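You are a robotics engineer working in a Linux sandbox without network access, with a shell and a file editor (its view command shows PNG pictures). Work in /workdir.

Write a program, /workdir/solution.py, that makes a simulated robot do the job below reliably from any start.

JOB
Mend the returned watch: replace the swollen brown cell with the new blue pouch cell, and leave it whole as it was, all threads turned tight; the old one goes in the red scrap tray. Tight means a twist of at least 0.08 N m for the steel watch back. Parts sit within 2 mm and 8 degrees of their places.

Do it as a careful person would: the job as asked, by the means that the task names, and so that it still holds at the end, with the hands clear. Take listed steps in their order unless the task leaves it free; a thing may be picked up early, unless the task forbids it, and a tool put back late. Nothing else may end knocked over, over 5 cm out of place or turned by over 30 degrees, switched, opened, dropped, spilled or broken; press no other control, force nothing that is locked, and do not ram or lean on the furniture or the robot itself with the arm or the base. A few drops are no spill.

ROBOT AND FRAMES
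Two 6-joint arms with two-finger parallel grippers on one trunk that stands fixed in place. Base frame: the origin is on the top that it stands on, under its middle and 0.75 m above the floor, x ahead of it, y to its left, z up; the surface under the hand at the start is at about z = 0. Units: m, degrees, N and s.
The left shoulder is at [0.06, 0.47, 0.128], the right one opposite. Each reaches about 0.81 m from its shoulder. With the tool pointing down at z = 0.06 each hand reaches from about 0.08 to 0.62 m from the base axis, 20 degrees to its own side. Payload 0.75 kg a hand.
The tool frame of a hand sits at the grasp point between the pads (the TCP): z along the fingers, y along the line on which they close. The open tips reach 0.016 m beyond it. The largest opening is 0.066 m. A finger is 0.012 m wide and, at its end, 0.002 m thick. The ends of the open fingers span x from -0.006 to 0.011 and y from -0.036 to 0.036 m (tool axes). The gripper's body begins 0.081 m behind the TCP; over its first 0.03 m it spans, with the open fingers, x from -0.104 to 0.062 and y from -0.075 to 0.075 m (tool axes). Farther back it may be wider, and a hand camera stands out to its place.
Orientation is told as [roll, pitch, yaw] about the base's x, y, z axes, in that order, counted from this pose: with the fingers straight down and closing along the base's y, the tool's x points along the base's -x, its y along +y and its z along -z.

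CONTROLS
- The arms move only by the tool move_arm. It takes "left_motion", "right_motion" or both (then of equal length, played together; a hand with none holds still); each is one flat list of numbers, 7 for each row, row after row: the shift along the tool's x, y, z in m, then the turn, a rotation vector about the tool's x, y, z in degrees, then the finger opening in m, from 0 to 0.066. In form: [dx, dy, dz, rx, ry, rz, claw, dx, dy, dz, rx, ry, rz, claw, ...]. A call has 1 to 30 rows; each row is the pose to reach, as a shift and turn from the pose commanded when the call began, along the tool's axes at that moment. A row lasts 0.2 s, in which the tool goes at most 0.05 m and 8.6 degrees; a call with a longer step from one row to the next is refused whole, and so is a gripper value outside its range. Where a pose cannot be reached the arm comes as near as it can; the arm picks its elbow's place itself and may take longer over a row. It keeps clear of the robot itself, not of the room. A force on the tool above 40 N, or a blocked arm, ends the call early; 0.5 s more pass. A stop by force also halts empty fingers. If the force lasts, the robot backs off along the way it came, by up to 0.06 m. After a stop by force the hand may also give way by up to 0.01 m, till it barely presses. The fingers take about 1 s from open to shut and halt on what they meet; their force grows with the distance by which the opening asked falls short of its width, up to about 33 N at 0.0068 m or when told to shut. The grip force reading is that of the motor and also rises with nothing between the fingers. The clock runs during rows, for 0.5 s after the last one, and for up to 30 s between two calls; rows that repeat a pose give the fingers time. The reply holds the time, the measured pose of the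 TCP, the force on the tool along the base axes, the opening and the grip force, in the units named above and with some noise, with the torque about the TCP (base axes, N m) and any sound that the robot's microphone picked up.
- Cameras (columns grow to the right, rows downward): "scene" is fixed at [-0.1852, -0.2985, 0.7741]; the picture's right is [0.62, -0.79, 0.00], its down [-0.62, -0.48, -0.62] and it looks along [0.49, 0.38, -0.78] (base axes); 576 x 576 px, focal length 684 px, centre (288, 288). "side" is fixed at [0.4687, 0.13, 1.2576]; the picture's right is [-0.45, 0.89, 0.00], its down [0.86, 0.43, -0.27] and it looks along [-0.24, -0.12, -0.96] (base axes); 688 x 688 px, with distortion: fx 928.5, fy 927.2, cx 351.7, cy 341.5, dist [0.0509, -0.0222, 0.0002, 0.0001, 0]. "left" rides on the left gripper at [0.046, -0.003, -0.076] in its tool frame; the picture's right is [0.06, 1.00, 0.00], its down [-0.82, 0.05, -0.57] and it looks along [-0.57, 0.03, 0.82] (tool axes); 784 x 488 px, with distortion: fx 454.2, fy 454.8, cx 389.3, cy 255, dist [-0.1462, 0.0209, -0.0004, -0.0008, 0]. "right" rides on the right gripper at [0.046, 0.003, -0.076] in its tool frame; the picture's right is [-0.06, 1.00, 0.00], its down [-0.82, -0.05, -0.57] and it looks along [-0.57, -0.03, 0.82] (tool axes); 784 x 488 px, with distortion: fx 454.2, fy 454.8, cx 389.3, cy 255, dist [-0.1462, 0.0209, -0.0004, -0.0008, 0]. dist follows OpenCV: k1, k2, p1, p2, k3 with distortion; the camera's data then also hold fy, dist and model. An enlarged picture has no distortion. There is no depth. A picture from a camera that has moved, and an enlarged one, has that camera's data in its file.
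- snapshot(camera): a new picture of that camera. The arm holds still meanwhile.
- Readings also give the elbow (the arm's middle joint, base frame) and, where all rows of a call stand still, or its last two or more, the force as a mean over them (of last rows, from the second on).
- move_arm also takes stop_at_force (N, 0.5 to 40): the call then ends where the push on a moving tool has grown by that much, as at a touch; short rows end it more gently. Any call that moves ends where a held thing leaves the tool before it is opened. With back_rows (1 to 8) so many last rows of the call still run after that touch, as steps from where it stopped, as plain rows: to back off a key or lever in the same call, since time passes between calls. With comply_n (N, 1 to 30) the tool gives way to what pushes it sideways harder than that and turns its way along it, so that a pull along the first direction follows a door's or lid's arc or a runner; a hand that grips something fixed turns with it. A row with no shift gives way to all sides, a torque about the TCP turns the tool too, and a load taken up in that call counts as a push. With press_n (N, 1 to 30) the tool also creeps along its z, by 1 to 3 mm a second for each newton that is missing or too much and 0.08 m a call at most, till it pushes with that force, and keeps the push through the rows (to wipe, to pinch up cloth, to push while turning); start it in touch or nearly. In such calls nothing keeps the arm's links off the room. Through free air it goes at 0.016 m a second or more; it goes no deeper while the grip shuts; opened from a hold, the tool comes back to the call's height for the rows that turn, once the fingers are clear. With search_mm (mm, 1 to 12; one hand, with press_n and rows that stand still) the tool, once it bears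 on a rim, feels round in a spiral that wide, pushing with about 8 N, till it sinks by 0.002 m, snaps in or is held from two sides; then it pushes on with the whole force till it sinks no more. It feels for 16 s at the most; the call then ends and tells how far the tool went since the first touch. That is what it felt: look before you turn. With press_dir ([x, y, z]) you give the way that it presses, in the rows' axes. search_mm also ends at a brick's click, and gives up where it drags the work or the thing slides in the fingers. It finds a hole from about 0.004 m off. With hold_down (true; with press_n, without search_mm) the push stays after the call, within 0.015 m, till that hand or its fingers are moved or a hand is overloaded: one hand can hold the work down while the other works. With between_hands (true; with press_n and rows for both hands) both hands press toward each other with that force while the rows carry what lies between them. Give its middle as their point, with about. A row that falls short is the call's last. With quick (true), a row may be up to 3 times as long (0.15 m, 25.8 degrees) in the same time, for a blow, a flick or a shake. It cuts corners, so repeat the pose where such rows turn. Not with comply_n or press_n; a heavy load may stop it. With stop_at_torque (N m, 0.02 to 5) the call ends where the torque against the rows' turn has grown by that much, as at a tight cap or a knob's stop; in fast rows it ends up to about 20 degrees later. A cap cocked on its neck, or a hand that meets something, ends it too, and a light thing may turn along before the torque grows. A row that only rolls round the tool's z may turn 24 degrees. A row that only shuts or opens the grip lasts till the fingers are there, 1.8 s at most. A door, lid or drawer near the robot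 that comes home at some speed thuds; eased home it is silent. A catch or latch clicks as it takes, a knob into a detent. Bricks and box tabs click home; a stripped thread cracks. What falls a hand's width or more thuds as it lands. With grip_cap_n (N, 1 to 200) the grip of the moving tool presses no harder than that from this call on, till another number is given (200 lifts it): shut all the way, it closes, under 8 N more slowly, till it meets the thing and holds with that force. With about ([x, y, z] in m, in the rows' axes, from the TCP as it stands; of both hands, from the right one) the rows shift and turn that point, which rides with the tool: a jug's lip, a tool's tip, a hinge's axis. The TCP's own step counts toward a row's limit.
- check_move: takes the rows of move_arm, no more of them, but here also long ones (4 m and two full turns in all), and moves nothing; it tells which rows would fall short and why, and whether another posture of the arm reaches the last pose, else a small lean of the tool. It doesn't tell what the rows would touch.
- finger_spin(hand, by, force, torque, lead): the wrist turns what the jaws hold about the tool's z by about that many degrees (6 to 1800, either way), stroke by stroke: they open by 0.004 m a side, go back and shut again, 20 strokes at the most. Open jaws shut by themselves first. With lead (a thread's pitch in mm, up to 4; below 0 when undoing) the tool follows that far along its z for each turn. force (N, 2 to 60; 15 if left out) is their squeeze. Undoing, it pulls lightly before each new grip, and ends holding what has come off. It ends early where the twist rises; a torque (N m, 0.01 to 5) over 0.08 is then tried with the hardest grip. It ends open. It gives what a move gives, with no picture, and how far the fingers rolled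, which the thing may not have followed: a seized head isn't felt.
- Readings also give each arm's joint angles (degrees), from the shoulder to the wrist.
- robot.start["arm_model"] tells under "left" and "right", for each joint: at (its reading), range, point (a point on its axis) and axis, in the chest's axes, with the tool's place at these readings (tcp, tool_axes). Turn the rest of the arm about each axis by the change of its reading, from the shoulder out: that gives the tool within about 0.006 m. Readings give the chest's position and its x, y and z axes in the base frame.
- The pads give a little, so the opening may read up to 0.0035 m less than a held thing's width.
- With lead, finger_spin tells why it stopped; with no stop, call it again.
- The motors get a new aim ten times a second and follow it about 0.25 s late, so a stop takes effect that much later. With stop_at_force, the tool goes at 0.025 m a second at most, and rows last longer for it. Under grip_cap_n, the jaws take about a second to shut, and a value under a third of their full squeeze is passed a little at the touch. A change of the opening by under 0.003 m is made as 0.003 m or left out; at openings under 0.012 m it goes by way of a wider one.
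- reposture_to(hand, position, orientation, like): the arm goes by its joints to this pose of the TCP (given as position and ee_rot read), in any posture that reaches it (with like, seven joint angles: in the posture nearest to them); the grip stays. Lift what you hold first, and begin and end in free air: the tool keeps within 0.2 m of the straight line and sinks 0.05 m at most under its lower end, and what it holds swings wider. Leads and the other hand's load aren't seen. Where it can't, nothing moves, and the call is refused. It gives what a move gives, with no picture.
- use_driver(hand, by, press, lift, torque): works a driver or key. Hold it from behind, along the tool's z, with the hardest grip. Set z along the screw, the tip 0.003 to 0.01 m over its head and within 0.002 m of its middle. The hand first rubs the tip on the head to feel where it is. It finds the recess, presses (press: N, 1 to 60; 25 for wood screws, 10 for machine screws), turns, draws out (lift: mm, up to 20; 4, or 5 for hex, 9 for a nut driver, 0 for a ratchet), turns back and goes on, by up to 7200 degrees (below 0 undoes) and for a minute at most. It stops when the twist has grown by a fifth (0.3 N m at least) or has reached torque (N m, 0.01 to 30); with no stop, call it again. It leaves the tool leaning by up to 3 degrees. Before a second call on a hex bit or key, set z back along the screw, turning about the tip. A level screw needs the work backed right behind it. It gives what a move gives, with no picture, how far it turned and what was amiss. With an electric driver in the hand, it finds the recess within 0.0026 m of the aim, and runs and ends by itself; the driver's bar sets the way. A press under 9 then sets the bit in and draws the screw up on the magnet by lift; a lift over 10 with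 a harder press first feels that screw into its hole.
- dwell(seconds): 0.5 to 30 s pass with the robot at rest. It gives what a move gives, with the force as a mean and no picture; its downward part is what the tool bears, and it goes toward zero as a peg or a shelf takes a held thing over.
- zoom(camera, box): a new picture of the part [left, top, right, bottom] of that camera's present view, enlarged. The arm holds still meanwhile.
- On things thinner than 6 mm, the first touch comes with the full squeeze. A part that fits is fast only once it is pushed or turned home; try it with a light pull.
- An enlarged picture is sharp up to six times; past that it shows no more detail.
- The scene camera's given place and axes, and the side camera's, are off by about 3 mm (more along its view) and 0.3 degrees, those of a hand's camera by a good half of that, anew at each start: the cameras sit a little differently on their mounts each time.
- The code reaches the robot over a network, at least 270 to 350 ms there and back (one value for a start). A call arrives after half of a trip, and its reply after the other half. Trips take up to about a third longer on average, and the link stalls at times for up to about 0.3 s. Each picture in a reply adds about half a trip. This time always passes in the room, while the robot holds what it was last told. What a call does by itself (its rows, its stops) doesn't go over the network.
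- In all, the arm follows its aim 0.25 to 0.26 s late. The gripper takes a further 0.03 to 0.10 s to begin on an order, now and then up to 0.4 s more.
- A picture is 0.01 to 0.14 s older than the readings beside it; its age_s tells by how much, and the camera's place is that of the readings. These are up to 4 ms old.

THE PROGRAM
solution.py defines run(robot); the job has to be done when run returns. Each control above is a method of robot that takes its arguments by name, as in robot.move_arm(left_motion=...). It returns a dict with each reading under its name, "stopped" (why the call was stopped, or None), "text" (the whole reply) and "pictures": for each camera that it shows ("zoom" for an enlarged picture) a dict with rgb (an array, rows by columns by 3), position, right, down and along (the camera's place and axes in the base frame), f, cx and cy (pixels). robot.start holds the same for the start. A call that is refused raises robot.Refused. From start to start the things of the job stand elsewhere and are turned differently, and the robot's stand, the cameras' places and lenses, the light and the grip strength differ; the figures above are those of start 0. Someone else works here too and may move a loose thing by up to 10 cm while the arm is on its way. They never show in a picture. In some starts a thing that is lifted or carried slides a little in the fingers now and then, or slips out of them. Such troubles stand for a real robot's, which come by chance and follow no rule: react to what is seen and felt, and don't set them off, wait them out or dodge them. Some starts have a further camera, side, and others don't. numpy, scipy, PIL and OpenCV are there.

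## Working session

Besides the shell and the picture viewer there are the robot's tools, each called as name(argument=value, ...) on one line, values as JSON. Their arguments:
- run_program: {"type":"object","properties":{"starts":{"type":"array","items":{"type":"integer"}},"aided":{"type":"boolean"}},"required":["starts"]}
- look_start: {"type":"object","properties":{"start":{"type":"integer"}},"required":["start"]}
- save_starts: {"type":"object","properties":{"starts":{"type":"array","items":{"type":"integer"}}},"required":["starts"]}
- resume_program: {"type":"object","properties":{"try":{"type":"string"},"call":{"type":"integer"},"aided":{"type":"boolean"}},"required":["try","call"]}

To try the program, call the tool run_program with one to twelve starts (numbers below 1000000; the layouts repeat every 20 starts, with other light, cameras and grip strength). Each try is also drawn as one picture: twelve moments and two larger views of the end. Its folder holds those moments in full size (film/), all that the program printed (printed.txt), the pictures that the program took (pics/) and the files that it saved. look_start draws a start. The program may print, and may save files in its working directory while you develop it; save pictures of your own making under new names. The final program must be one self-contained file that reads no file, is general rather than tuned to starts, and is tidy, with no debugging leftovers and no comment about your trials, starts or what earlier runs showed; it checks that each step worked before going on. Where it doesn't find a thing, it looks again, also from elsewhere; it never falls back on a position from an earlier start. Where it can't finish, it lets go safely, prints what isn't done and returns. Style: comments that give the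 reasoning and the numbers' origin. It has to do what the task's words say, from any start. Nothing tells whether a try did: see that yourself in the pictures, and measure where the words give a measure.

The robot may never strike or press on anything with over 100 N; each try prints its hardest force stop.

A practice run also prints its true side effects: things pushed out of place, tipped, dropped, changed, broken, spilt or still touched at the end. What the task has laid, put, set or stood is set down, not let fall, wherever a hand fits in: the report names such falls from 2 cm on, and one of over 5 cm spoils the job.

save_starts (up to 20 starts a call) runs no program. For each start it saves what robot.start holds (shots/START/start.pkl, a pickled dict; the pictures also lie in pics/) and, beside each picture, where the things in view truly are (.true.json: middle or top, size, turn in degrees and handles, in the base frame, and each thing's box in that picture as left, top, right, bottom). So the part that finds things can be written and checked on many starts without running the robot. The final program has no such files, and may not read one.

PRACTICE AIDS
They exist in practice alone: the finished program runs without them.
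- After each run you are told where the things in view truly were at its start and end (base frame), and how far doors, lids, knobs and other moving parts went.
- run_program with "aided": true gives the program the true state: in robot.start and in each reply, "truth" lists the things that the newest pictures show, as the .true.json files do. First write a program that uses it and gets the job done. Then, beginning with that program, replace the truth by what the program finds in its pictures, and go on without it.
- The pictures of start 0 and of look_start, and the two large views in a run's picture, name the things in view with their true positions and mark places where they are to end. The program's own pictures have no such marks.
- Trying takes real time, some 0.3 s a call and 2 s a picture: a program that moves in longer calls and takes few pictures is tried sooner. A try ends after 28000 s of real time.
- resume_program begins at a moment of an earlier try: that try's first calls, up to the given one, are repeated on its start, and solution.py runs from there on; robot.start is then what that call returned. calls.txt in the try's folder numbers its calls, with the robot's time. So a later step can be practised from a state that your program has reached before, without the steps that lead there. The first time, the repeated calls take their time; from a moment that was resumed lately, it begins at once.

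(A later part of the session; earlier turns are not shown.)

View /workdir/v/a.png

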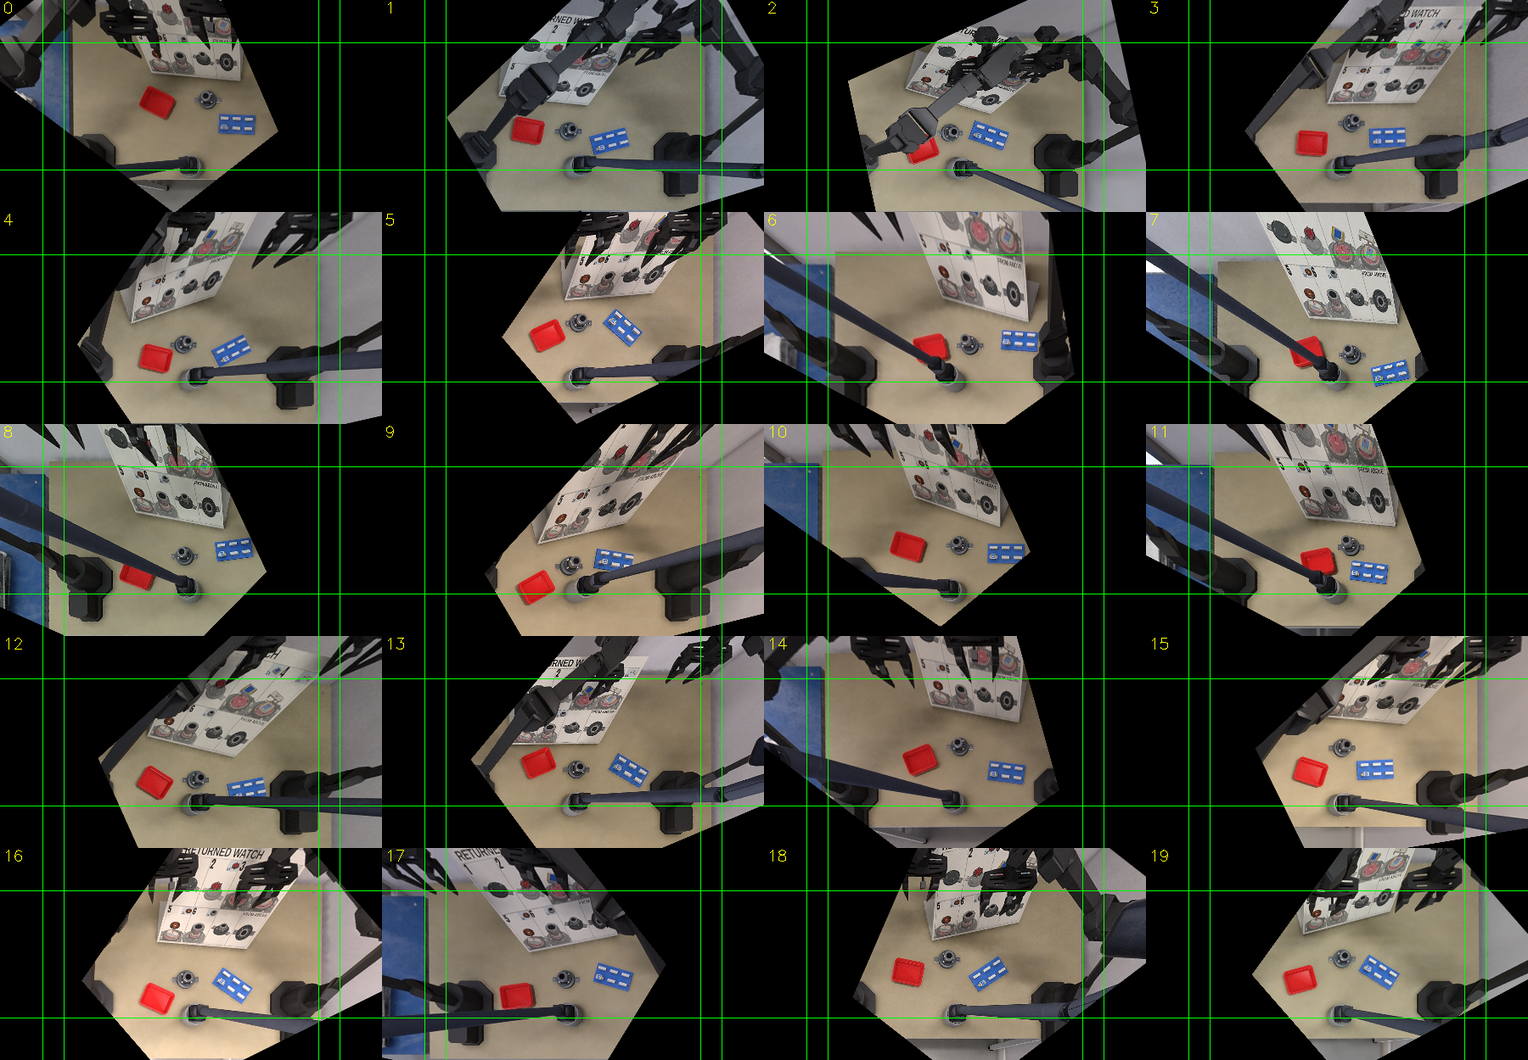

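```bash
cd /workdir && ls && wc -l src/* && cat build.sh && cat src/a_geom.py src/b_vision.py src/c_shapes.py
```

```text
__pycache__
build.sh
dev
pics
runs
shots
solution.py
src
start0
v
   87 src/a_geom.py
  249 src/b_vision.py
   91 src/c_shapes.py
  314 src/d_arm.py
  462 src/e_job.py
   19 src/x_id.py
   66 src/z_hooks.py
 1288 total
#!/bin/bash
# ./build.sh [dev|final] [extra hook file]
cd /workdir; cat src/[a-e]_*.py > dev/prog.py; cat src/[a-c]_*.py > dev/pv.py
if [ "$1" = final ]; then cp dev/prog.py solution.py; else cat dev/prog.py src/z_hooks.py $2 > solution.py; fi
python3 -m py_compile solution.py && wc -l dev/prog.py
"""Replace the cell of a watch that lies face down in a bolted holder.

The watch is a stack: board, cell, clip, coil, screw back.  It is taken apart onto the
parts rest, the old cell goes to the tray, and it is built up again round the new cell.

The arms' readings are off by millimetres and degrees, the seats leave half a millimetre.
So every grasp and every landing is steered by the hand's camera: edge models of the part
and of what it stands on are fitted to one picture, which gives their relative pose free
of the arm's errors, and only the last few millimetres are left to the readings.

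Units are mm, degrees and N; a pose is a 4 x 4 matrix.
"""
import itertools

import cv2
import numpy as np
from scipy.ndimage import gaussian_filter1d, maximum_filter
from scipy.spatial.transform import Rotation


class Trouble(Exception):
    """A step went wrong; it can be tried again."""


class Stuck(Exception):
    """The job cannot go on."""


# ---------------------------------------------------------------- poses

def pose(xyz=(0, 0, 0), turn=(0, 0, 0)):
    T = np.eye(4)
    T[:3, :3] = Rotation.from_rotvec(turn, degrees=True).as_matrix()
    T[:3, 3] = xyz
    return T


def flat(x=0.0, y=0.0, z=0.0, yaw=0.0):
    return pose((x, y, z), (0, 0, yaw))


def above(T, lift):
    return flat(z=lift) @ T


def apply(T, points):
    return np.asarray(points, float) @ T[:3, :3].T + T[:3, 3]


def turn_of(T):
    return Rotation.from_matrix(T[:3, :3]).as_rotvec(degrees=True)


def yaw_of(T):
    return np.degrees(np.arctan2(T[1, 0], T[0, 0]))


def tilt_of(T):
    return np.degrees(np.arccos(np.clip(T[2, 2], -1, 1)))


def wrapped(angle, period=360):
    return (angle + period / 2) % period - period / 2


def gap(A, B):
    """The shift and the turn that lead from A to B, along the outer axes."""
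    return np.r_[B[:3, 3] - A[:3, 3], turn_of(B @ inv(A))]


def between(A, B, share):
    step = share * gap(A, B)
    T = pose(turn=step[3:]) @ A
    T[:3, 3] = A[:3, 3] + step[:3]
    return T


def levelling(T):
    """The smallest turn that stands T's z axis upright."""
    axis = np.cross(T[:3, 2], (0, 0, 1))
    return pose(turn=tilt_of(T) * axis / (norm(axis) + 1e-12))


inv, norm = np.linalg.inv, np.linalg.norm
DOWN = pose(turn=(0, 180, 0))  # the tool's axes with the fingers straight down


# ---------------------------------------------------------------- fitting edge models

# An edge is sought in brightness or in a colour ratio, which shadows hardly change.
LIGHT, WARM, RED = range(3)
# A side wall has its top's colour, so the outline seen is the far top edge and the near foot.
ALWAYS, FAR, NEAR = 0, 1, -1


class View:
    """A picture with its lens.  Points are given in the camera's own frame."""

    def __init__(self, rgb, focal, centre, dist=(0, 0, 0, 0)):
        self.rgb, self.focal, self.centre, self.dist = rgb, np.array(focal), np.array(centre), dist
        self.size = np.array(rgb.shape[1::-1])
        self.hidden = np.zeros(rgb.shape[:2], np.uint8)
        self.pose = np.eye(4)
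        r, g, b = cv2.split(cv2.GaussianBlur(rgb.astype(np.float32), (0, 0), 0.7))
        total = r + g + b + 30  # the 30 keeps the ratios quiet where it is black
        self.planes = total / 3, 4 * (r - b) / total, 4 * (r - g) / total

    @classmethod
    def of(cls, picture):
        # The robot counts pixels from their corner, OpenCV from their middle.
        view = cls(picture['rgb'], (picture['f'], picture.get('fy', picture['f'])),
                   (picture['cx'] - 0.5, picture['cy'] - 0.5), picture.get('dist', (0, 0, 0, 0)))
        axes = np.c_[picture['right'], picture['down'], picture['along']]
        view.pose = pose(1e3 * np.array(picture['position']),
                         Rotation.from_matrix(axes).as_rotvec(degrees=True))
        return view

    def pixels(self, points):
        xy = points[..., :2] / np.maximum(points[..., 2:], 5.0)
        x, y = xy[..., 0], xy[..., 1]
        k1, k2, p1, p2 = self.dist[:4]
        r2 = np.minimum(x * x + y * y, 3.0)  # far outside the picture the polynomial runs wild
        gain = 1 + k1 * r2 + k2 * r2 * r2
        bent = np.stack([x * gain + 2 * p1 * x * y + p2 * (r2 + 2 * x * x),
                         y * gain + 2 * p2 * x * y + p1 * (r2 + 2 * y * y)], -1)
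        return bent * self.focal + self.centre

    def cover(self, solids):
        """Per pixel, the number (from 1) of the last convex solid on it, with a 2 px rim."""
        mask = np.zeros_like(self.hidden)
        for number, corners in enumerate(solids, 1):
            uv = np.clip(self.pixels(corners), -2e4, 2e4).round().astype(np.int32)
            cv2.fillConvexPoly(mask, cv2.convexHull(uv), number)
        return cv2.dilate(mask, np.ones((5, 5), np.uint8))

    def overhead(self, X, height, half, step):
        """The picture as the same camera would take it looking straight down on X's top, so
        that a shift along that top is a plain shift of pixels.  Its pose is in X's frame."""
        ticks = step * np.arange(-half, half + 1)
        x, y = np.meshgrid(ticks, -ticks)
        uv = self.pixels(apply(X, np.dstack([x, y, np.full_like(x, height)]))).astype(np.float32)
        blur = 0.35 * step * self.focal[0] / X[2, 3]
        rgb = cv2.remap(cv2.GaussianBlur(self.rgb, (0, 0), blur), uv, None, cv2.INTER_LINEAR)
        eye = inv(X)[:3, 3]
        view = View(rgb, [(eye[2] - height) / step] * 2, half + eye[:2] * (1, -1) / step)
        view.pose = pose(eye, (180, 0, 0))
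        view.hidden = cv2.dilate(cv2.remap(self.hidden, uv, None, cv2.INTER_NEAREST, borderValue=1),
                                 np.ones((5, 5), np.uint8))
        return view


def oval(a, b=None, x=0.0, y=0.0):
    """Points round an ellipse, and their outward normals."""
    b = b or a
    count = int(np.clip(5 * a, 20, 110))
    angles = 2 * np.pi * (np.arange(count) + 0.5) / count
    ring = np.c_[np.cos(angles), np.sin(angles)]
    normals = ring * (b, a)
    return ring * (a, b) + (x, y), normals / norm(normals, axis=1, keepdims=True)


def sides(length, width, x=0.0, y=0.0, corner=0.7):
    """The four sides of an oblong, its two ends first, each as points and normals."""
    found = []
    for across, along, axis in ((length, width, 0), (width, length, 1)):
        run = np.linspace(-1, 1, int(np.clip(along / 0.9, 4, 28))) * (along / 2 - corner)
        for normal in np.eye(2)[axis], -np.eye(2)[axis]:
            points = (x, y) + normal * across / 2 + np.outer(run, normal[::-1])
            found.append((points, np.tile(normal, (len(run), 1))))
    return found


class Model:
    """Edge points of a thing, and convex solids that hide the edges added before them."""

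    EDGE = np.dtype([('point', float, 3), ('normal', float, 3), ('along', float, 3), ('plane', int),
                     ('sign', int), ('side', int), ('layer', int), ('number', int)])

    def __init__(self):
        self.edges, self.solids = np.zeros(0, self.EDGE), []

    def add(self, points, normals, along, plane, sign, side=ALWAYS):
        """sign: 1 if the plane's value is higher inside, -1 if lower, 0 if either may be."""
        new = np.zeros(len(points), self.EDGE)
        values = points, normals, along, plane, sign, side, len(self.solids), len(self.edges)
        for name, value in zip(self.EDGE.names, values):
            new[name] = value
        self.edges = np.concatenate([self.edges, new])
        return self

    def edge(self, outlines, z, plane, sign, side=ALWAYS):
        for points, normals in outlines:
            normals = np.c_[normals, np.zeros(len(points))]
            self.add(np.c_[points, np.full(len(points), z)], normals,
                     np.cross((0, 0, 1), normals), plane, sign, side)
        return self

    def solid(self, outlines, foot, top):
        rim = np.vstack([points + 0.3 * normals for points, normals in outlines])
        self.solids.append(np.vstack([np.c_[rim, np.full(len(rim), z)] for z in (foot, top)]))
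        return self

    def block(self, outlines, foot, top, plane, sign):
        self.solid(outlines, foot, top).edge(outlines, top, plane, sign, FAR)
        return self.edge(outlines, foot, plane, sign, NEAR)

    @property
    def radius(self):
        return norm(self.edges['point'][:, :2], axis=1).max()

    def seen(self, view, X, hidden=True):
        """The edge points in sight at the pose X, their pixels and their normals there."""
        edges = self.edges
        facing = ((inv(X)[:3, 3] - edges['point']) * edges['normal']).sum(1)
        uv = view.pixels(apply(X, edges['point']))
        keep = (edges['side'] * facing <= 0) & (uv > 4).all(1) & (uv < view.size - 5).all(1)
        edges, uv = edges[keep], uv[keep]
        column, row = uv.round().astype(int).T
        keep = view.cover([apply(X, s) for s in self.solids])[row, column] <= edges['layer']
        if hidden:
            keep &= view.hidden[row, column] == 0
        edges, uv = edges[keep], uv[keep]
        along, outward = (view.pixels(apply(X, edges['point'] + 0.1 * edges[name])) - uv
                          for name in ('along', 'normal'))
        normals = along[:, ::-1] * (1, -1) / (norm(along, axis=1, keepdims=True) + 1e-9)
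        return edges, uv, normals * np.sign((outward * normals).sum(1, keepdims=True))


def nearest_edges(view, edges, uv, normals, reach):
    """How far along each normal the picture has the edge (px), and the trust in it (0 to 1)."""
    steps = np.arange(-reach - 3, reach + 3.01, 0.5)
    slope = np.zeros((len(edges), len(steps)))
    for plane in np.unique(edges['plane']):
        mine = edges['plane'] == plane
        across = normals[mine, None]
        lines = [uv[mine, None] + steps[:, None] * across + aside * across[..., ::-1] * (1, -1)
                 for aside in (-1.5, 0, 1.5)]
        profile = np.mean([cv2.remap(view.planes[plane], line.astype(np.float32), None,
                                     cv2.INTER_LINEAR, borderMode=cv2.BORDER_REPLICATE)
                           for line in lines], axis=0)
        slope[mine] = -2 * gaussian_filter1d(profile, 1.6, order=1, mode='nearest')
        if plane == LIGHT:  # as a share of the brightness there, so that the light doesn't count
            slope[mine] /= gaussian_filter1d(profile, 12, mode='nearest') + 10
    sign = edges['sign'][:, None]
    slope = np.where(sign == 0, np.abs(slope), np.maximum(sign * slope, 0))
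    peaks = (slope == maximum_filter(slope, (1, 3))) & (np.abs(steps) <= reach + 0.5)
    merit = peaks * np.sqrt(slope) * np.exp(-0.5 * (steps / reach) ** 2)
    rows, best = np.arange(len(edges)), np.clip(merit.argmax(1), 1, len(steps) - 2)
    a, b, c = (slope[rows, best + k] for k in (-1, 0, 1))
    summit = 0.25 * np.clip((a - c) / np.minimum(a - 2 * b + c, -1e-9), -1, 1)
    # The cameras' grain makes slopes of up to 0.015 a pixel; 0.055 is a sure edge.
    return steps[best] + summit, (merit[rows, best] > 0) * np.clip((b - 0.015) / 0.04, 0, 1)


class Fit:
    """A pose in the camera's frame, with how many of the edge points in sight were found
    (count), their share, and the share on the edge that was found worst (weakest)."""

    def __init__(self, X, numbers=(), found=()):
        self.X, self.count = X, int(np.sum(found))
        self.share = self.count / max(len(found), 1)
        groups = [found[numbers == n] for n in np.unique(numbers)]
        self.weakest = min((g.mean() for g in groups if len(g) >= 8), default=0.0)
        self.merit = self.count * self.share


def refine(view, model, X, doubt, reach=12.0):
    """Robust least squares from the pose X, which is trusted to `doubt` (3 mm, 3 degrees)."""
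    prior, stiffness = X, np.array(doubt, float) ** -2
    nudges = [pose(d[:3], d[3:]) for d in 0.01 * np.eye(6)]
    for reach in np.geomspace(max(reach, 3.0), 2.5, 5):
        edges, uv, normals = model.seen(view, X)
        if len(edges) < 8:
            return Fit(X)
        shift, trust = nearest_edges(view, edges, uv, normals, reach)
        goals = uv + shift[:, None] * normals

        def misses(Y):
            return ((goals - view.pixels(apply(Y, edges['point']))) * normals).sum(1)

        for scale in reach / 2, reach / 4, reach / 6 + 0.2:
            miss = misses(X)
            J = np.stack([(miss - misses(X @ nudge)) / 0.01 for nudge in nudges], 1)
            # Neighbouring points share their errors, so each counts as good to 2 px only.
            weight = trust / (1 + (miss / scale) ** 2) ** 2 / 4
            drift = gap(np.eye(4), inv(prior) @ X)
            step = np.linalg.solve(J.T @ (J * weight[:, None]) + np.diag(stiffness),
                                   J.T @ (weight * miss) - stiffness * drift)
            X = X @ pose(step[:3], step[3:])
    return Fit(X, edges['number'], (np.abs(misses(X)) < 1.5) & (trust > 0.3))


def sweep(view, model, X, reach, turns, step):
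    """Slide the model over its own plane within `reach` of X, at each of the turns, and score
    how well the picture's slopes line up with its edges.  Yields the best (score, pose)."""
    span = int(np.ceil(reach / step))
    half = span + int(1.3 * model.radius / step) + 8
    top = view.overhead(X, model.edges['point'][:, 2].mean(), half, step)
    slopes = {}
    for plane in np.unique(model.edges['plane']):
        values = np.log(top.planes[plane]) if plane == LIGHT else top.planes[plane]
        slope = np.dstack([cv2.Sobel(values, cv2.CV_32F, *order) for order in ((1, 0), (0, 1))]) / 8
        slope *= (top.hidden == 0)[..., None] / (norm(slope, axis=2, keepdims=True) + 0.04)
        slopes[plane] = np.pad(slope, ((span, span), (span, span), (0, 0)))
    for turn in turns:
        edges, uv, normals = model.seen(top, inv(top.pose) @ flat(yaw=turn), hidden=False)
        some = slice(None, None, len(edges) // 160 + 1)
        total = np.zeros((2 * span + 1,) * 2, np.float32)
        for edge, (u, v), (nu, nv) in zip(edges[some], uv[some].round().astype(int), normals[some].tolist()):
            window = slopes[edge['plane']][v:v + 2 * span + 1, u:u + 2 * span + 1]
            fall = -nu * window[..., 0] - nv * window[..., 1]
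            total += np.maximum(int(edge['sign']) * fall, 0) ** 2 if edge['sign'] else 0.7 * fall ** 2
        peaks = np.argwhere((total == maximum_filter(total, 9)) & (total > 0.7 * total.max()))
        for v, u in peaks:
            yield total[v, u] / len(uv[some]), X @ flat((u - span) * step, (span - v) * step, 0, turn)


def locate(view, model, guesses, reach, turns, doubt, tries=2):
    """Fits of the model within `reach` of any of the guessed poses, the best first."""
    guesses = [X for X in guesses if X[2, 3] > 40 and inv(X)[2, 3] > 40]  # before the lens, face up
    if not guesses:
        return [Fit(np.eye(4))]
    scale = view.focal[0] / np.mean([X[2, 3] for X in guesses])
    grain = np.clip(scale * model.radius / 35, 1.2, 6)  # px a step: 70 steps across the thing
    scored = [hit for X in guesses for hit in sweep(view, model, X, reach, turns, grain / scale)]
    starts = []
    for _, X in sorted(scored, key=lambda hit: -hit[0]):
        steps = [gap(X, Y) for Y in starts]
        if all(norm(s[:3]) > 0.1 * model.radius or norm(s[3:]) > 20 for s in steps):
            starts.append(X)
        if len(starts) == tries:
            break
    fits = [refine(view, model, X, doubt, 2.5 * grain) for X in starts]
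    return sorted(fits, key=lambda fit: -fit.merit) or [Fit(guesses[0])]


# ---------------------------------------------------------------- the things' shapes
# Each in its own frame: z up from its foot, x along its length.  The sizes were measured
# in close-ups from several sides; an edge's height is where the picture shows it, which on
# a rounded edge is a little short of the top or foot.

def holder_model(shut):
    """The bolted holder with the case in it, its two tabs along x."""
    model = Model()
    for x in 49, -49:
        tab = sides(25.95, 23.86, x)
        model.solid(tab, 0, 3).edge(tab, 2.5, WARM, -1, FAR).edge(tab, 2.2, WARM, -1, NEAR)
    model.block([oval(41.85)], 0.3, 7.15, WARM, -1).solid([oval(33)], 7, 14)
    for x, y in itertools.product((21.5, -21.5), (18.05, -18.05)):  # the pins that hold the case
        model.block([oval(2.84, x=x, y=y)], 14.1, 18.4, LIGHT, 1)
    if shut:  # the back, with its black window
        return model.solid([oval(23)], 19, 32).edge([oval(13.43)], 32.6, LIGHT, -1)
    model.solid([oval(23.5)], 14, 19).edge([oval(20.76)], 19.73, WARM, 1, NEAR)  # orange gasket
    model.solid([oval(19)], 20, 21).edge([oval(17.96)], 21.43, RED, 1)  # the red board
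    for x, y in itertools.product((11.5, -11.5), (9.5, -9.5)):  # the cell's corner guides
        model.solid(sides(5, 5, x, y), 21, 23.3)
    return model


def rest_model():
    """A blue plate with six white ribs."""
    model = Model().block(sides(170, 90), 1.1, 3.5, WARM, -1)
    for x, y in itertools.product((-56, 0, 56), (-22, 22)):
        model.block(sides(36.1, 12.2, x, y), 4.6, 12, WARM, 1)
    return model


def tray_model():
    """The straight stretches of the red tray's rim."""
    return Model().block(sides(139.2, 109.2, corner=16), 18.2, 22.2, RED, 1)


def back_model():
    return Model().solid([oval(23)], 0, 12.5).edge([oval(13.43)], 13.3, LIGHT, -1)


def coil_model():
    """The copper winding and its hole, on a black disc."""
    model = Model().solid([oval(12.9)], 0, 2.7).edge([oval(12.03)], 2.7, WARM, 1)
    return model.edge([oval(3.5)], 2.7, WARM, -1, FAR)


def clip_model():
    """A white bridge with a peg for the coil."""
    bridge = sides(30.6, 12.06)
    model = Model().solid(bridge, 0, 6.4).edge(bridge, 6.42, LIGHT, 0, FAR)
    return model.edge(bridge, 6.0, LIGHT, 0, NEAR).edge([oval(2.19)], 9.07, LIGHT, 0)


def cell_model(new):
    """A white top with yellow ends, and on it a blue label or a brown stain."""
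    model = Model().solid(sides(24, 20), 0, 5)
    if new:
        return model.edge(sides(17.28, 16)[:2] + sides(14.32, 16.76), 5, WARM, -1)
    for y in 6, -6:  # in the middle the stain runs into the yellow
        model.edge(sides(17.28, 6, y=y, corner=0.3)[:2], 5, WARM, -1)
    points, normals = oval(8.3, 9.4)
    free = np.abs(points[:, 0]) < 7.6
    return model.edge([(points[free], normals[free])], 5, WARM, 1).edge([oval(5.3, 6)], 5, LIGHT, -1)


TIP = np.array([3.0, 0.0, 16.1])  # the middle of the fingers' ends, in the tool's frame


def fingers_model():
    """The outlines that a hand's camera sees of its own open fingers: from where to where in
    the tool's frame, and which way is outward.  As for all models, z is turned up."""
    model = Model()
    for s in 1, -1:
        for a, b, outward in (((7.3, 32.9, 16.1), (-1.7, 32.9, 16.2), (0, -1, 1)),
                              ((-1.7, 32.9, 16.2), (-12.55, 35.9, -14), (-1, -1, 0)),
                              ((8.17, 35.1, 16), (14.16, 48.14, -14), (1, 0, 1))):
            a, b, outward = apply(DOWN, [a, b, outward]) * (1, s, 1)
            model.add(a + np.linspace(0.08, 0.92, 18)[:, None] * (b - a), outward,
                      (b - a) / norm(b - a), LIGHT, -1)
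    return model


def finger_solids(opening):
    """What hides the camera's view at this opening: each finger and its slide."""
    finger = [(8.5, 0, 16.3), (-2, 0, 16.3), (8.5, 2.4, 16.3), (20, 27, -40), (-29, 7, -60),
              (-29, 60, -60), (15, 60, -55)]
    slide = [(27, 4, -45), (27, 40, -45), (-20, 40, -60), (-20, 4, -60), (36, 3, -65), (36, 40, -65)]
    return [(np.array(corners) + (0, opening / 2, 0)) * (1, s, 1)
            for corners in (finger, slide) for s in (1, -1)]
```

```bash
cd /workdir && cat src/d_arm.py
```

```text
# ---------------------------------------------------------------- moving an arm

JOINTS = [0, 1, 3, 4, 5, 6]  # the third of the seven readings belongs to no joint
OPEN = 66.0
CRUISE = 44.0  # fingertips' height on the way: a load clears the open watch (31) and rides low
FINE = np.array([0.3, 0.3, 0.5, 1.0, 1.0, 0.7])  # within what the seats allow
ROUGH = np.array([0.8, 0.8, 1.0, 1.5, 1.5, 2.0])


class Link:
    """The robot and its newest readings."""

    def __init__(self, robot):
        self.robot, self.readings = robot, robot.start

    def call(self, control, **arguments):
        try:
            reply = getattr(self.robot, control)(**arguments)
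        except self.robot.Refused as why:
            raise Trouble(f'{control} was refused: {why}') from why
        if 'clock' in reply:
            self.readings = reply
        return reply

    def picture(self, camera, box=None):
        reply = (self.call('snapshot', camera=camera) if box is None
                 else self.call('zoom', camera=camera, box=[int(side) for side in box]))
        return View.of(reply['pictures'][camera if box is None else 'zoom'])


class Chain:
    """An arm's kinematics, from the model that the robot gives."""

    def __init__(self, model, chest):
        self.zero = np.array(model['at'])[JOINTS]
        self.limits = np.array(model['range'])[JOINTS]
        self.points = 1e3 * (np.array(model['point'])[JOINTS] + chest)
        axes = np.array(model['axis'])[JOINTS]
        self.axes = axes / norm(axes, axis=1, keepdims=True)
        self.tool = pose(1e3 * (np.array(model['tcp']) + chest),
                         Rotation.from_matrix(np.transpose(model['tool_axes'])).as_rotvec(degrees=True))

    def forward(self, q):
        """The tool's pose at the joint angles q, and its Jacobian (per degree)."""
        turns = Rotation.from_rotvec(self.axes * (q - self.zero)[:, None], degrees=True).as_matrix()
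        T, points, axes = np.eye(4), [], []
        for R, point, axis in zip(turns, self.points, self.axes):
            points.append(apply(T, point))
            axes.append(T[:3, :3] @ axis)
            T = T @ np.block([[R, (point - R @ point)[:, None]], [np.zeros((1, 3)), 1]])
        T = T @ self.tool
        return T, np.c_[np.radians(np.cross(axes, T[:3, 3] - np.array(points))), axes].T

    def inverse(self, T, q):
        for _ in range(40):
            now, J = self.forward(q)
            miss = gap(now, T)
            if np.abs(miss).max() < 1e-3:
                break
            step = np.linalg.solve(J.T @ J + 1e-4 * np.eye(6), J.T @ miss)
            q = q + step * min(1, 20 / np.abs(step).max())
        return q


class Arm:
    """Brings the arm's reading to a pose in spite of soft joints and friction.

    A joint follows its command by a lead of `sag + way * band`, way being the sign of its
    motion; inside that band it sticks.  Both numbers change with posture and load, so a
    small Kalman filter per joint keeps learning them from each move in free air."""

    BANDS = np.array([0.2, 1.05, 0.5, 0.15, 0.15, 0.2])  # degrees, from slow moves to and fro

    def __init__(self, link, side):
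        self.link, self.side = link, side
        start = link.robot.start
        self.chain = Chain(start['arm_model'][side], start['chest position'])
        self.aim, self.claw = self.reading(), OPEN  # the robot counts rows from the last command
        self.friction = np.c_[np.zeros(6), self.BANDS]
        self.doubt = np.array([np.diag([0.5, band / 5]) ** 2 for band in self.BANDS])

    def value(self, name):
        return self.link.readings[f'{self.side}_{name}']

    def reading(self):
        turn = Rotation.from_euler('xyz', self.value('ee_rot'), degrees=True).as_rotvec(degrees=True)
        return pose(1e3 * np.array(self.value('position')), turn) @ DOWN

    def joints(self):
        """The position is read ten times as finely as the angles, so they are taken from it."""
        return self.chain.inverse(self.reading(), np.array(self.value('joint angles'))[JOINTS])

    def send(self, aims, **options):
        """Command the poses in turn.  Returns why the robot stopped early, if it did."""
        rows = []
        for last, aim in zip([self.aim] + aims, aims):
            step = gap(last, aim)  # a row may go 50 mm and 8.6 degrees
            count = int(max(norm(step[:3]) / 45, norm(step[3:]) / 8.2)) + 1
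            rows += [between(last, aim, (k + 1) / count) for k in range(count)]
        for first in range(0, len(rows), 30):
            part = rows[first:first + 30]
            steps = [gap(np.eye(4), inv(self.aim) @ aim) for aim in part]
            motion = [float(v) for s in steps for v in (*s[:3] / 1e3, *s[3:], self.claw / 1e3)]
            stopped = self.link.call('move_arm', **{f'{self.side}_motion': motion}, **options)['stopped']
            self.aim = self.reading() if stopped else pose(part[-1][:3, 3], turn_of(part[-1]))
            if stopped:
                return stopped
        return None

    def play(self, path, free=True, **options):
        """Follow a path of joint angles, one a row.  free: nothing is touched on the way."""
        here = mark = turned = self.joints()
        way, aims = np.zeros(6), []
        for q in path:
            moving = np.abs(q - mark) > 0.03
            turned = np.where(moving & (np.sign(q - mark) != way), mark, turned)
            way, mark = np.where(moving, np.sign(q - mark), way), np.where(moving, q, mark)
            lead = self.friction[:, 0] + way * self.friction[:, 1]
            if len(path) > 1 and not aims:  # take up the slack first, so that all start together
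                aims.append(self.chain.forward(here + lead)[0])
            aims.append(self.chain.forward(q + lead)[0])
        stopped = self.send(aims + aims[-1:] * 2, **options)
        if free and not stopped:
            self.learn(turned, way)
        return stopped

    def learn(self, before, way):
        q = self.joints()
        leads = self.chain.inverse(self.aim, q) - q
        self.doubt[:, 0, 0] += 0.04 ** 2 + (0.01 * np.abs(q - before).max()) ** 2
        for j, (lead, (sag, band), doubt) in enumerate(zip(leads, self.friction, self.doubt)):
            slid = way[j] * (q[j] - before[j]) > 0.2 + 0.1 * band
            if slid or abs(lead - sag) > band:  # else it stuck inside its band, which tells nothing
                h = np.array([1, way[j] if slid else np.sign(lead - sag)])
                gain = doubt @ h / (h @ doubt @ h + 0.15 ** 2)
                self.friction[j] += gain * (lead - h @ self.friction[j])
                doubt -= np.outer(gain, h @ doubt)
        self.friction[:, 1] = np.clip(self.friction[:, 1], 0.3 * self.BANDS, 2 * self.BANDS)

    def glide(self, goal, speed, free=True):
        """A straight line, in legs of 70 mm or degrees after each of which the error is mended."""
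        start = self.reading()
        whole = gap(start, goal)
        legs = int(max(norm(whole[:3]), norm(whole[3:])) / 70) + 1
        for leg in range(legs):
            now, end = self.reading(), between(start, goal, (leg + 1) / legs)
            step, path = gap(now, end), [self.joints()]
            rows = int(max(norm(step[:3]) / (0.2 * speed), norm(step[3:]) / 6)) + 1
            for row in range(rows):
                path.append(self.chain.inverse(between(now, end, (row + 1) / rows), path[-1]))
            self.play(path[1:], free)

    def nudge(self, goal, within, free):
        """One small correction.  Shoulder and elbow have the widest bands and so the coarsest
        steps; they are left alone where the other joints come near enough by themselves."""
        q = self.joints()
        now, J = self.chain.forward(q)
        miss, plans = gap(now, goal) / within, []
        for still, cost in ((), 0.7), ((1,), 0.2), ((2,), 0.5), ((1, 2), 0.0):
            A = J * ~np.isin(range(6), still) / within[:, None]
            step = np.linalg.lstsq(A, miss, rcond=None)[0]
            plans.append((cost + norm(miss - A @ step) ** 2, step))
        self.play([q + min(plans, key=lambda plan: plan[0])[1]], free)

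    def settle(self, goal, within, tries, free):
        for _ in range(tries):
            miss = gap(self.reading(), goal)
            if (np.abs(miss) <= within).all():
                return
            if norm(miss[:3]) > 3 or norm(miss[3:]) > 4:
                self.glide(goal, np.clip(2 * norm(miss[:3]), 15, 60), free)
            else:
                self.nudge(goal, within, free)

    def slack(self):
        """The command under which the arm stays where it is and pushes on nothing."""
        return self.chain.forward(self.joints() + self.friction[:, 0])[0]


class Hand(Arm):
    """An arm with its fingers and camera.  Its pose T is the reading, with the lean and the
    height corrected by the last level thing that the camera saw."""

    def __init__(self, link, side):
        super().__init__(link, side)
        self.lens = View.of(link.robot.start['pictures'][side])
        self.mount = self.told_mount = inv(self.reading()) @ self.lens.pose
        self.knows_fingers = False
        self.lean, self.rise = np.eye(4), 0.0
        self.shoulder = self.chain.points[1]
        self.held = None

    def corrected(self, read):
        T = self.lean @ read
        T[:3, 3] = read[:3, 3] + (0, 0, self.rise)
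        return T

    def as_read(self, T):
        read = inv(self.lean) @ T
        read[:3, 3] = T[:3, 3] - (0, 0, self.rise)
        return read

    @property
    def T(self):
        return self.corrected(self.reading())

    @property
    def opening(self):
        return 1e3 * self.value('grip_width')

    def send(self, aims, **options):
        stopped = super().send(aims, **options)
        part = self.held
        if part and (self.opening < part.width - 5 or 'left the tool' in (stopped or '')):
            self.held = None
            part.lose()
            raise Trouble(f'the {part.name} has left the fingers')
        if stopped and 'torque grew' not in stopped:
            raise Trouble(f'the {self.side} hand was stopped: {stopped}')
        return stopped

    def grip(self, opening, force=None):
        self.send([self.slack()])
        self.claw = opening
        self.send([self.aim], **({'grip_cap_n': force} if force else {}))

    def release(self, opening):
        self.held = None
        self.grip(opening)

    def go(self, goal, within=FINE, tries=8, free=True):
        self.settle(self.as_read(goal), within, tries, free)

    def move(self, goal, speed=100, free=True):
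        self.glide(self.as_read(goal), speed, free)

    def cross(self, goal, height=CRUISE):
        """Bring the fingertips to that height over the goal: up first, then level, then down."""
        def at(T, z):
            return above(T, z - apply(T, TIP)[2])

        level = max(height, apply(self.T, TIP)[2])
        if apply(self.T, TIP)[2] < height - 3:
            self.move(at(self.T, level), 50)
        start, end = at(self.T, level), at(goal, level)
        turn = heading(end) - heading(start)
        if abs(turn) > 150:  # the short way round might cross the wrist's stop
            middle = start @ flat(yaw=-turn / 2)
            middle[:3, 3] = (start[:3, 3] + end[:3, 3]) / 2
            self.move(middle)
        if level > height + 10:
            self.move(end, 150)
        self.move(at(goal, height))

    def roll(self, by, step, **options):
        """Turn the wrist alone, anticlockwise from above, `step` degrees a row."""
        rows = int(np.ceil(abs(by) / step))
        return self.send([self.aim @ flat(yaw=-by * min(k + 1, rows) / rows) for k in range(rows + 1)],
                         **options)

    def reaches(self, T):
        """Is the pose comfortable: elbow still bent, no joint at its stop, hand not turned
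        back toward the mast?"""
        own = heading(T) * -np.sign(self.shoulder[1])
        bearing = np.degrees(np.arctan2(*(T[:2, 3] - self.shoulder[:2])[::-1]))
        q = self.chain.inverse(T, np.array([bearing, 10, 80, 0, 90, wrapped(bearing - heading(T))]))
        inside = (q > self.chain.limits[:, 0] + 5).all() and (q < self.chain.limits[:, 1] - 5).all()
        return -100 <= own <= 150 and inside and q[2] > 48 and norm(gap(self.chain.forward(q)[0], T)) < 1

    def picture(self, centre=None, radius=0.0):
        """A picture, enlarged on a level circle round a point, with the fingers masked."""
        box = None
        if centre is not None:
            ring = np.c_[oval(radius)[0], np.zeros(len(oval(radius)[0]))] + centre
            uv, size = self.lens.pixels(apply(inv(self.T @ self.mount), ring)), self.lens.size
            low, high = np.clip(uv.min(0), 0, size), np.clip(uv.max(0), 0, size)
            span = size * np.clip(((high - low) / size).max(), 0.2, 1)
            low = np.clip((low + high - span) / 2, 0, size - span)
            box = (*low, *(low + span))
        view = self.link.picture(self.side, box)
        view.read = view.pose @ inv(self.told_mount)
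        view.pose = self.corrected(view.read) @ self.mount
        view.hidden = view.cover([apply(inv(self.mount), s) for s in finger_solids(self.opening)])
        return view

    def find_fingers(self):
        """The camera sits some mm off its told place: see where the open fingers really are."""
        view = self.picture(apply(self.T, (0, 0, 10)), 52)
        view.hidden[:] = 0
        guesses = [inv(self.told_mount) @ DOWN @ flat(z=lift) for lift in (-3, 0, 3)]
        fit = locate(view, fingers_model(), guesses, 6, [0], (3, 3, 3, 0.17, 0.17, 0.17))[0]
        self.knows_fingers = fit.share > 0.7
        if self.knows_fingers:
            self.mount = DOWN @ inv(fit.X)

    def level_by(self, view, X):
        """X, in this view, stands level on the bench: correct the hand's pose by that, and
        return where it stands."""
        self.lean = levelling(view.pose @ X) @ self.lean
        self.rise -= (self.corrected(view.read) @ self.mount @ X)[2, 3]
        view.pose = self.corrected(view.read) @ self.mount
        return view.pose @ X


def heading(T):
    """Where a downward hand faces; its camera is on the other side."""
    return yaw_of(T @ DOWN)


def tips_at(x, y, z, yaw, pitch=0.0):
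    """The tool's pose with the fingertips at a point, pitched to point outward."""
    return flat(x, y, z, yaw) @ pose(turn=(0, -pitch, 0)) @ DOWN @ pose(-TIP)
```

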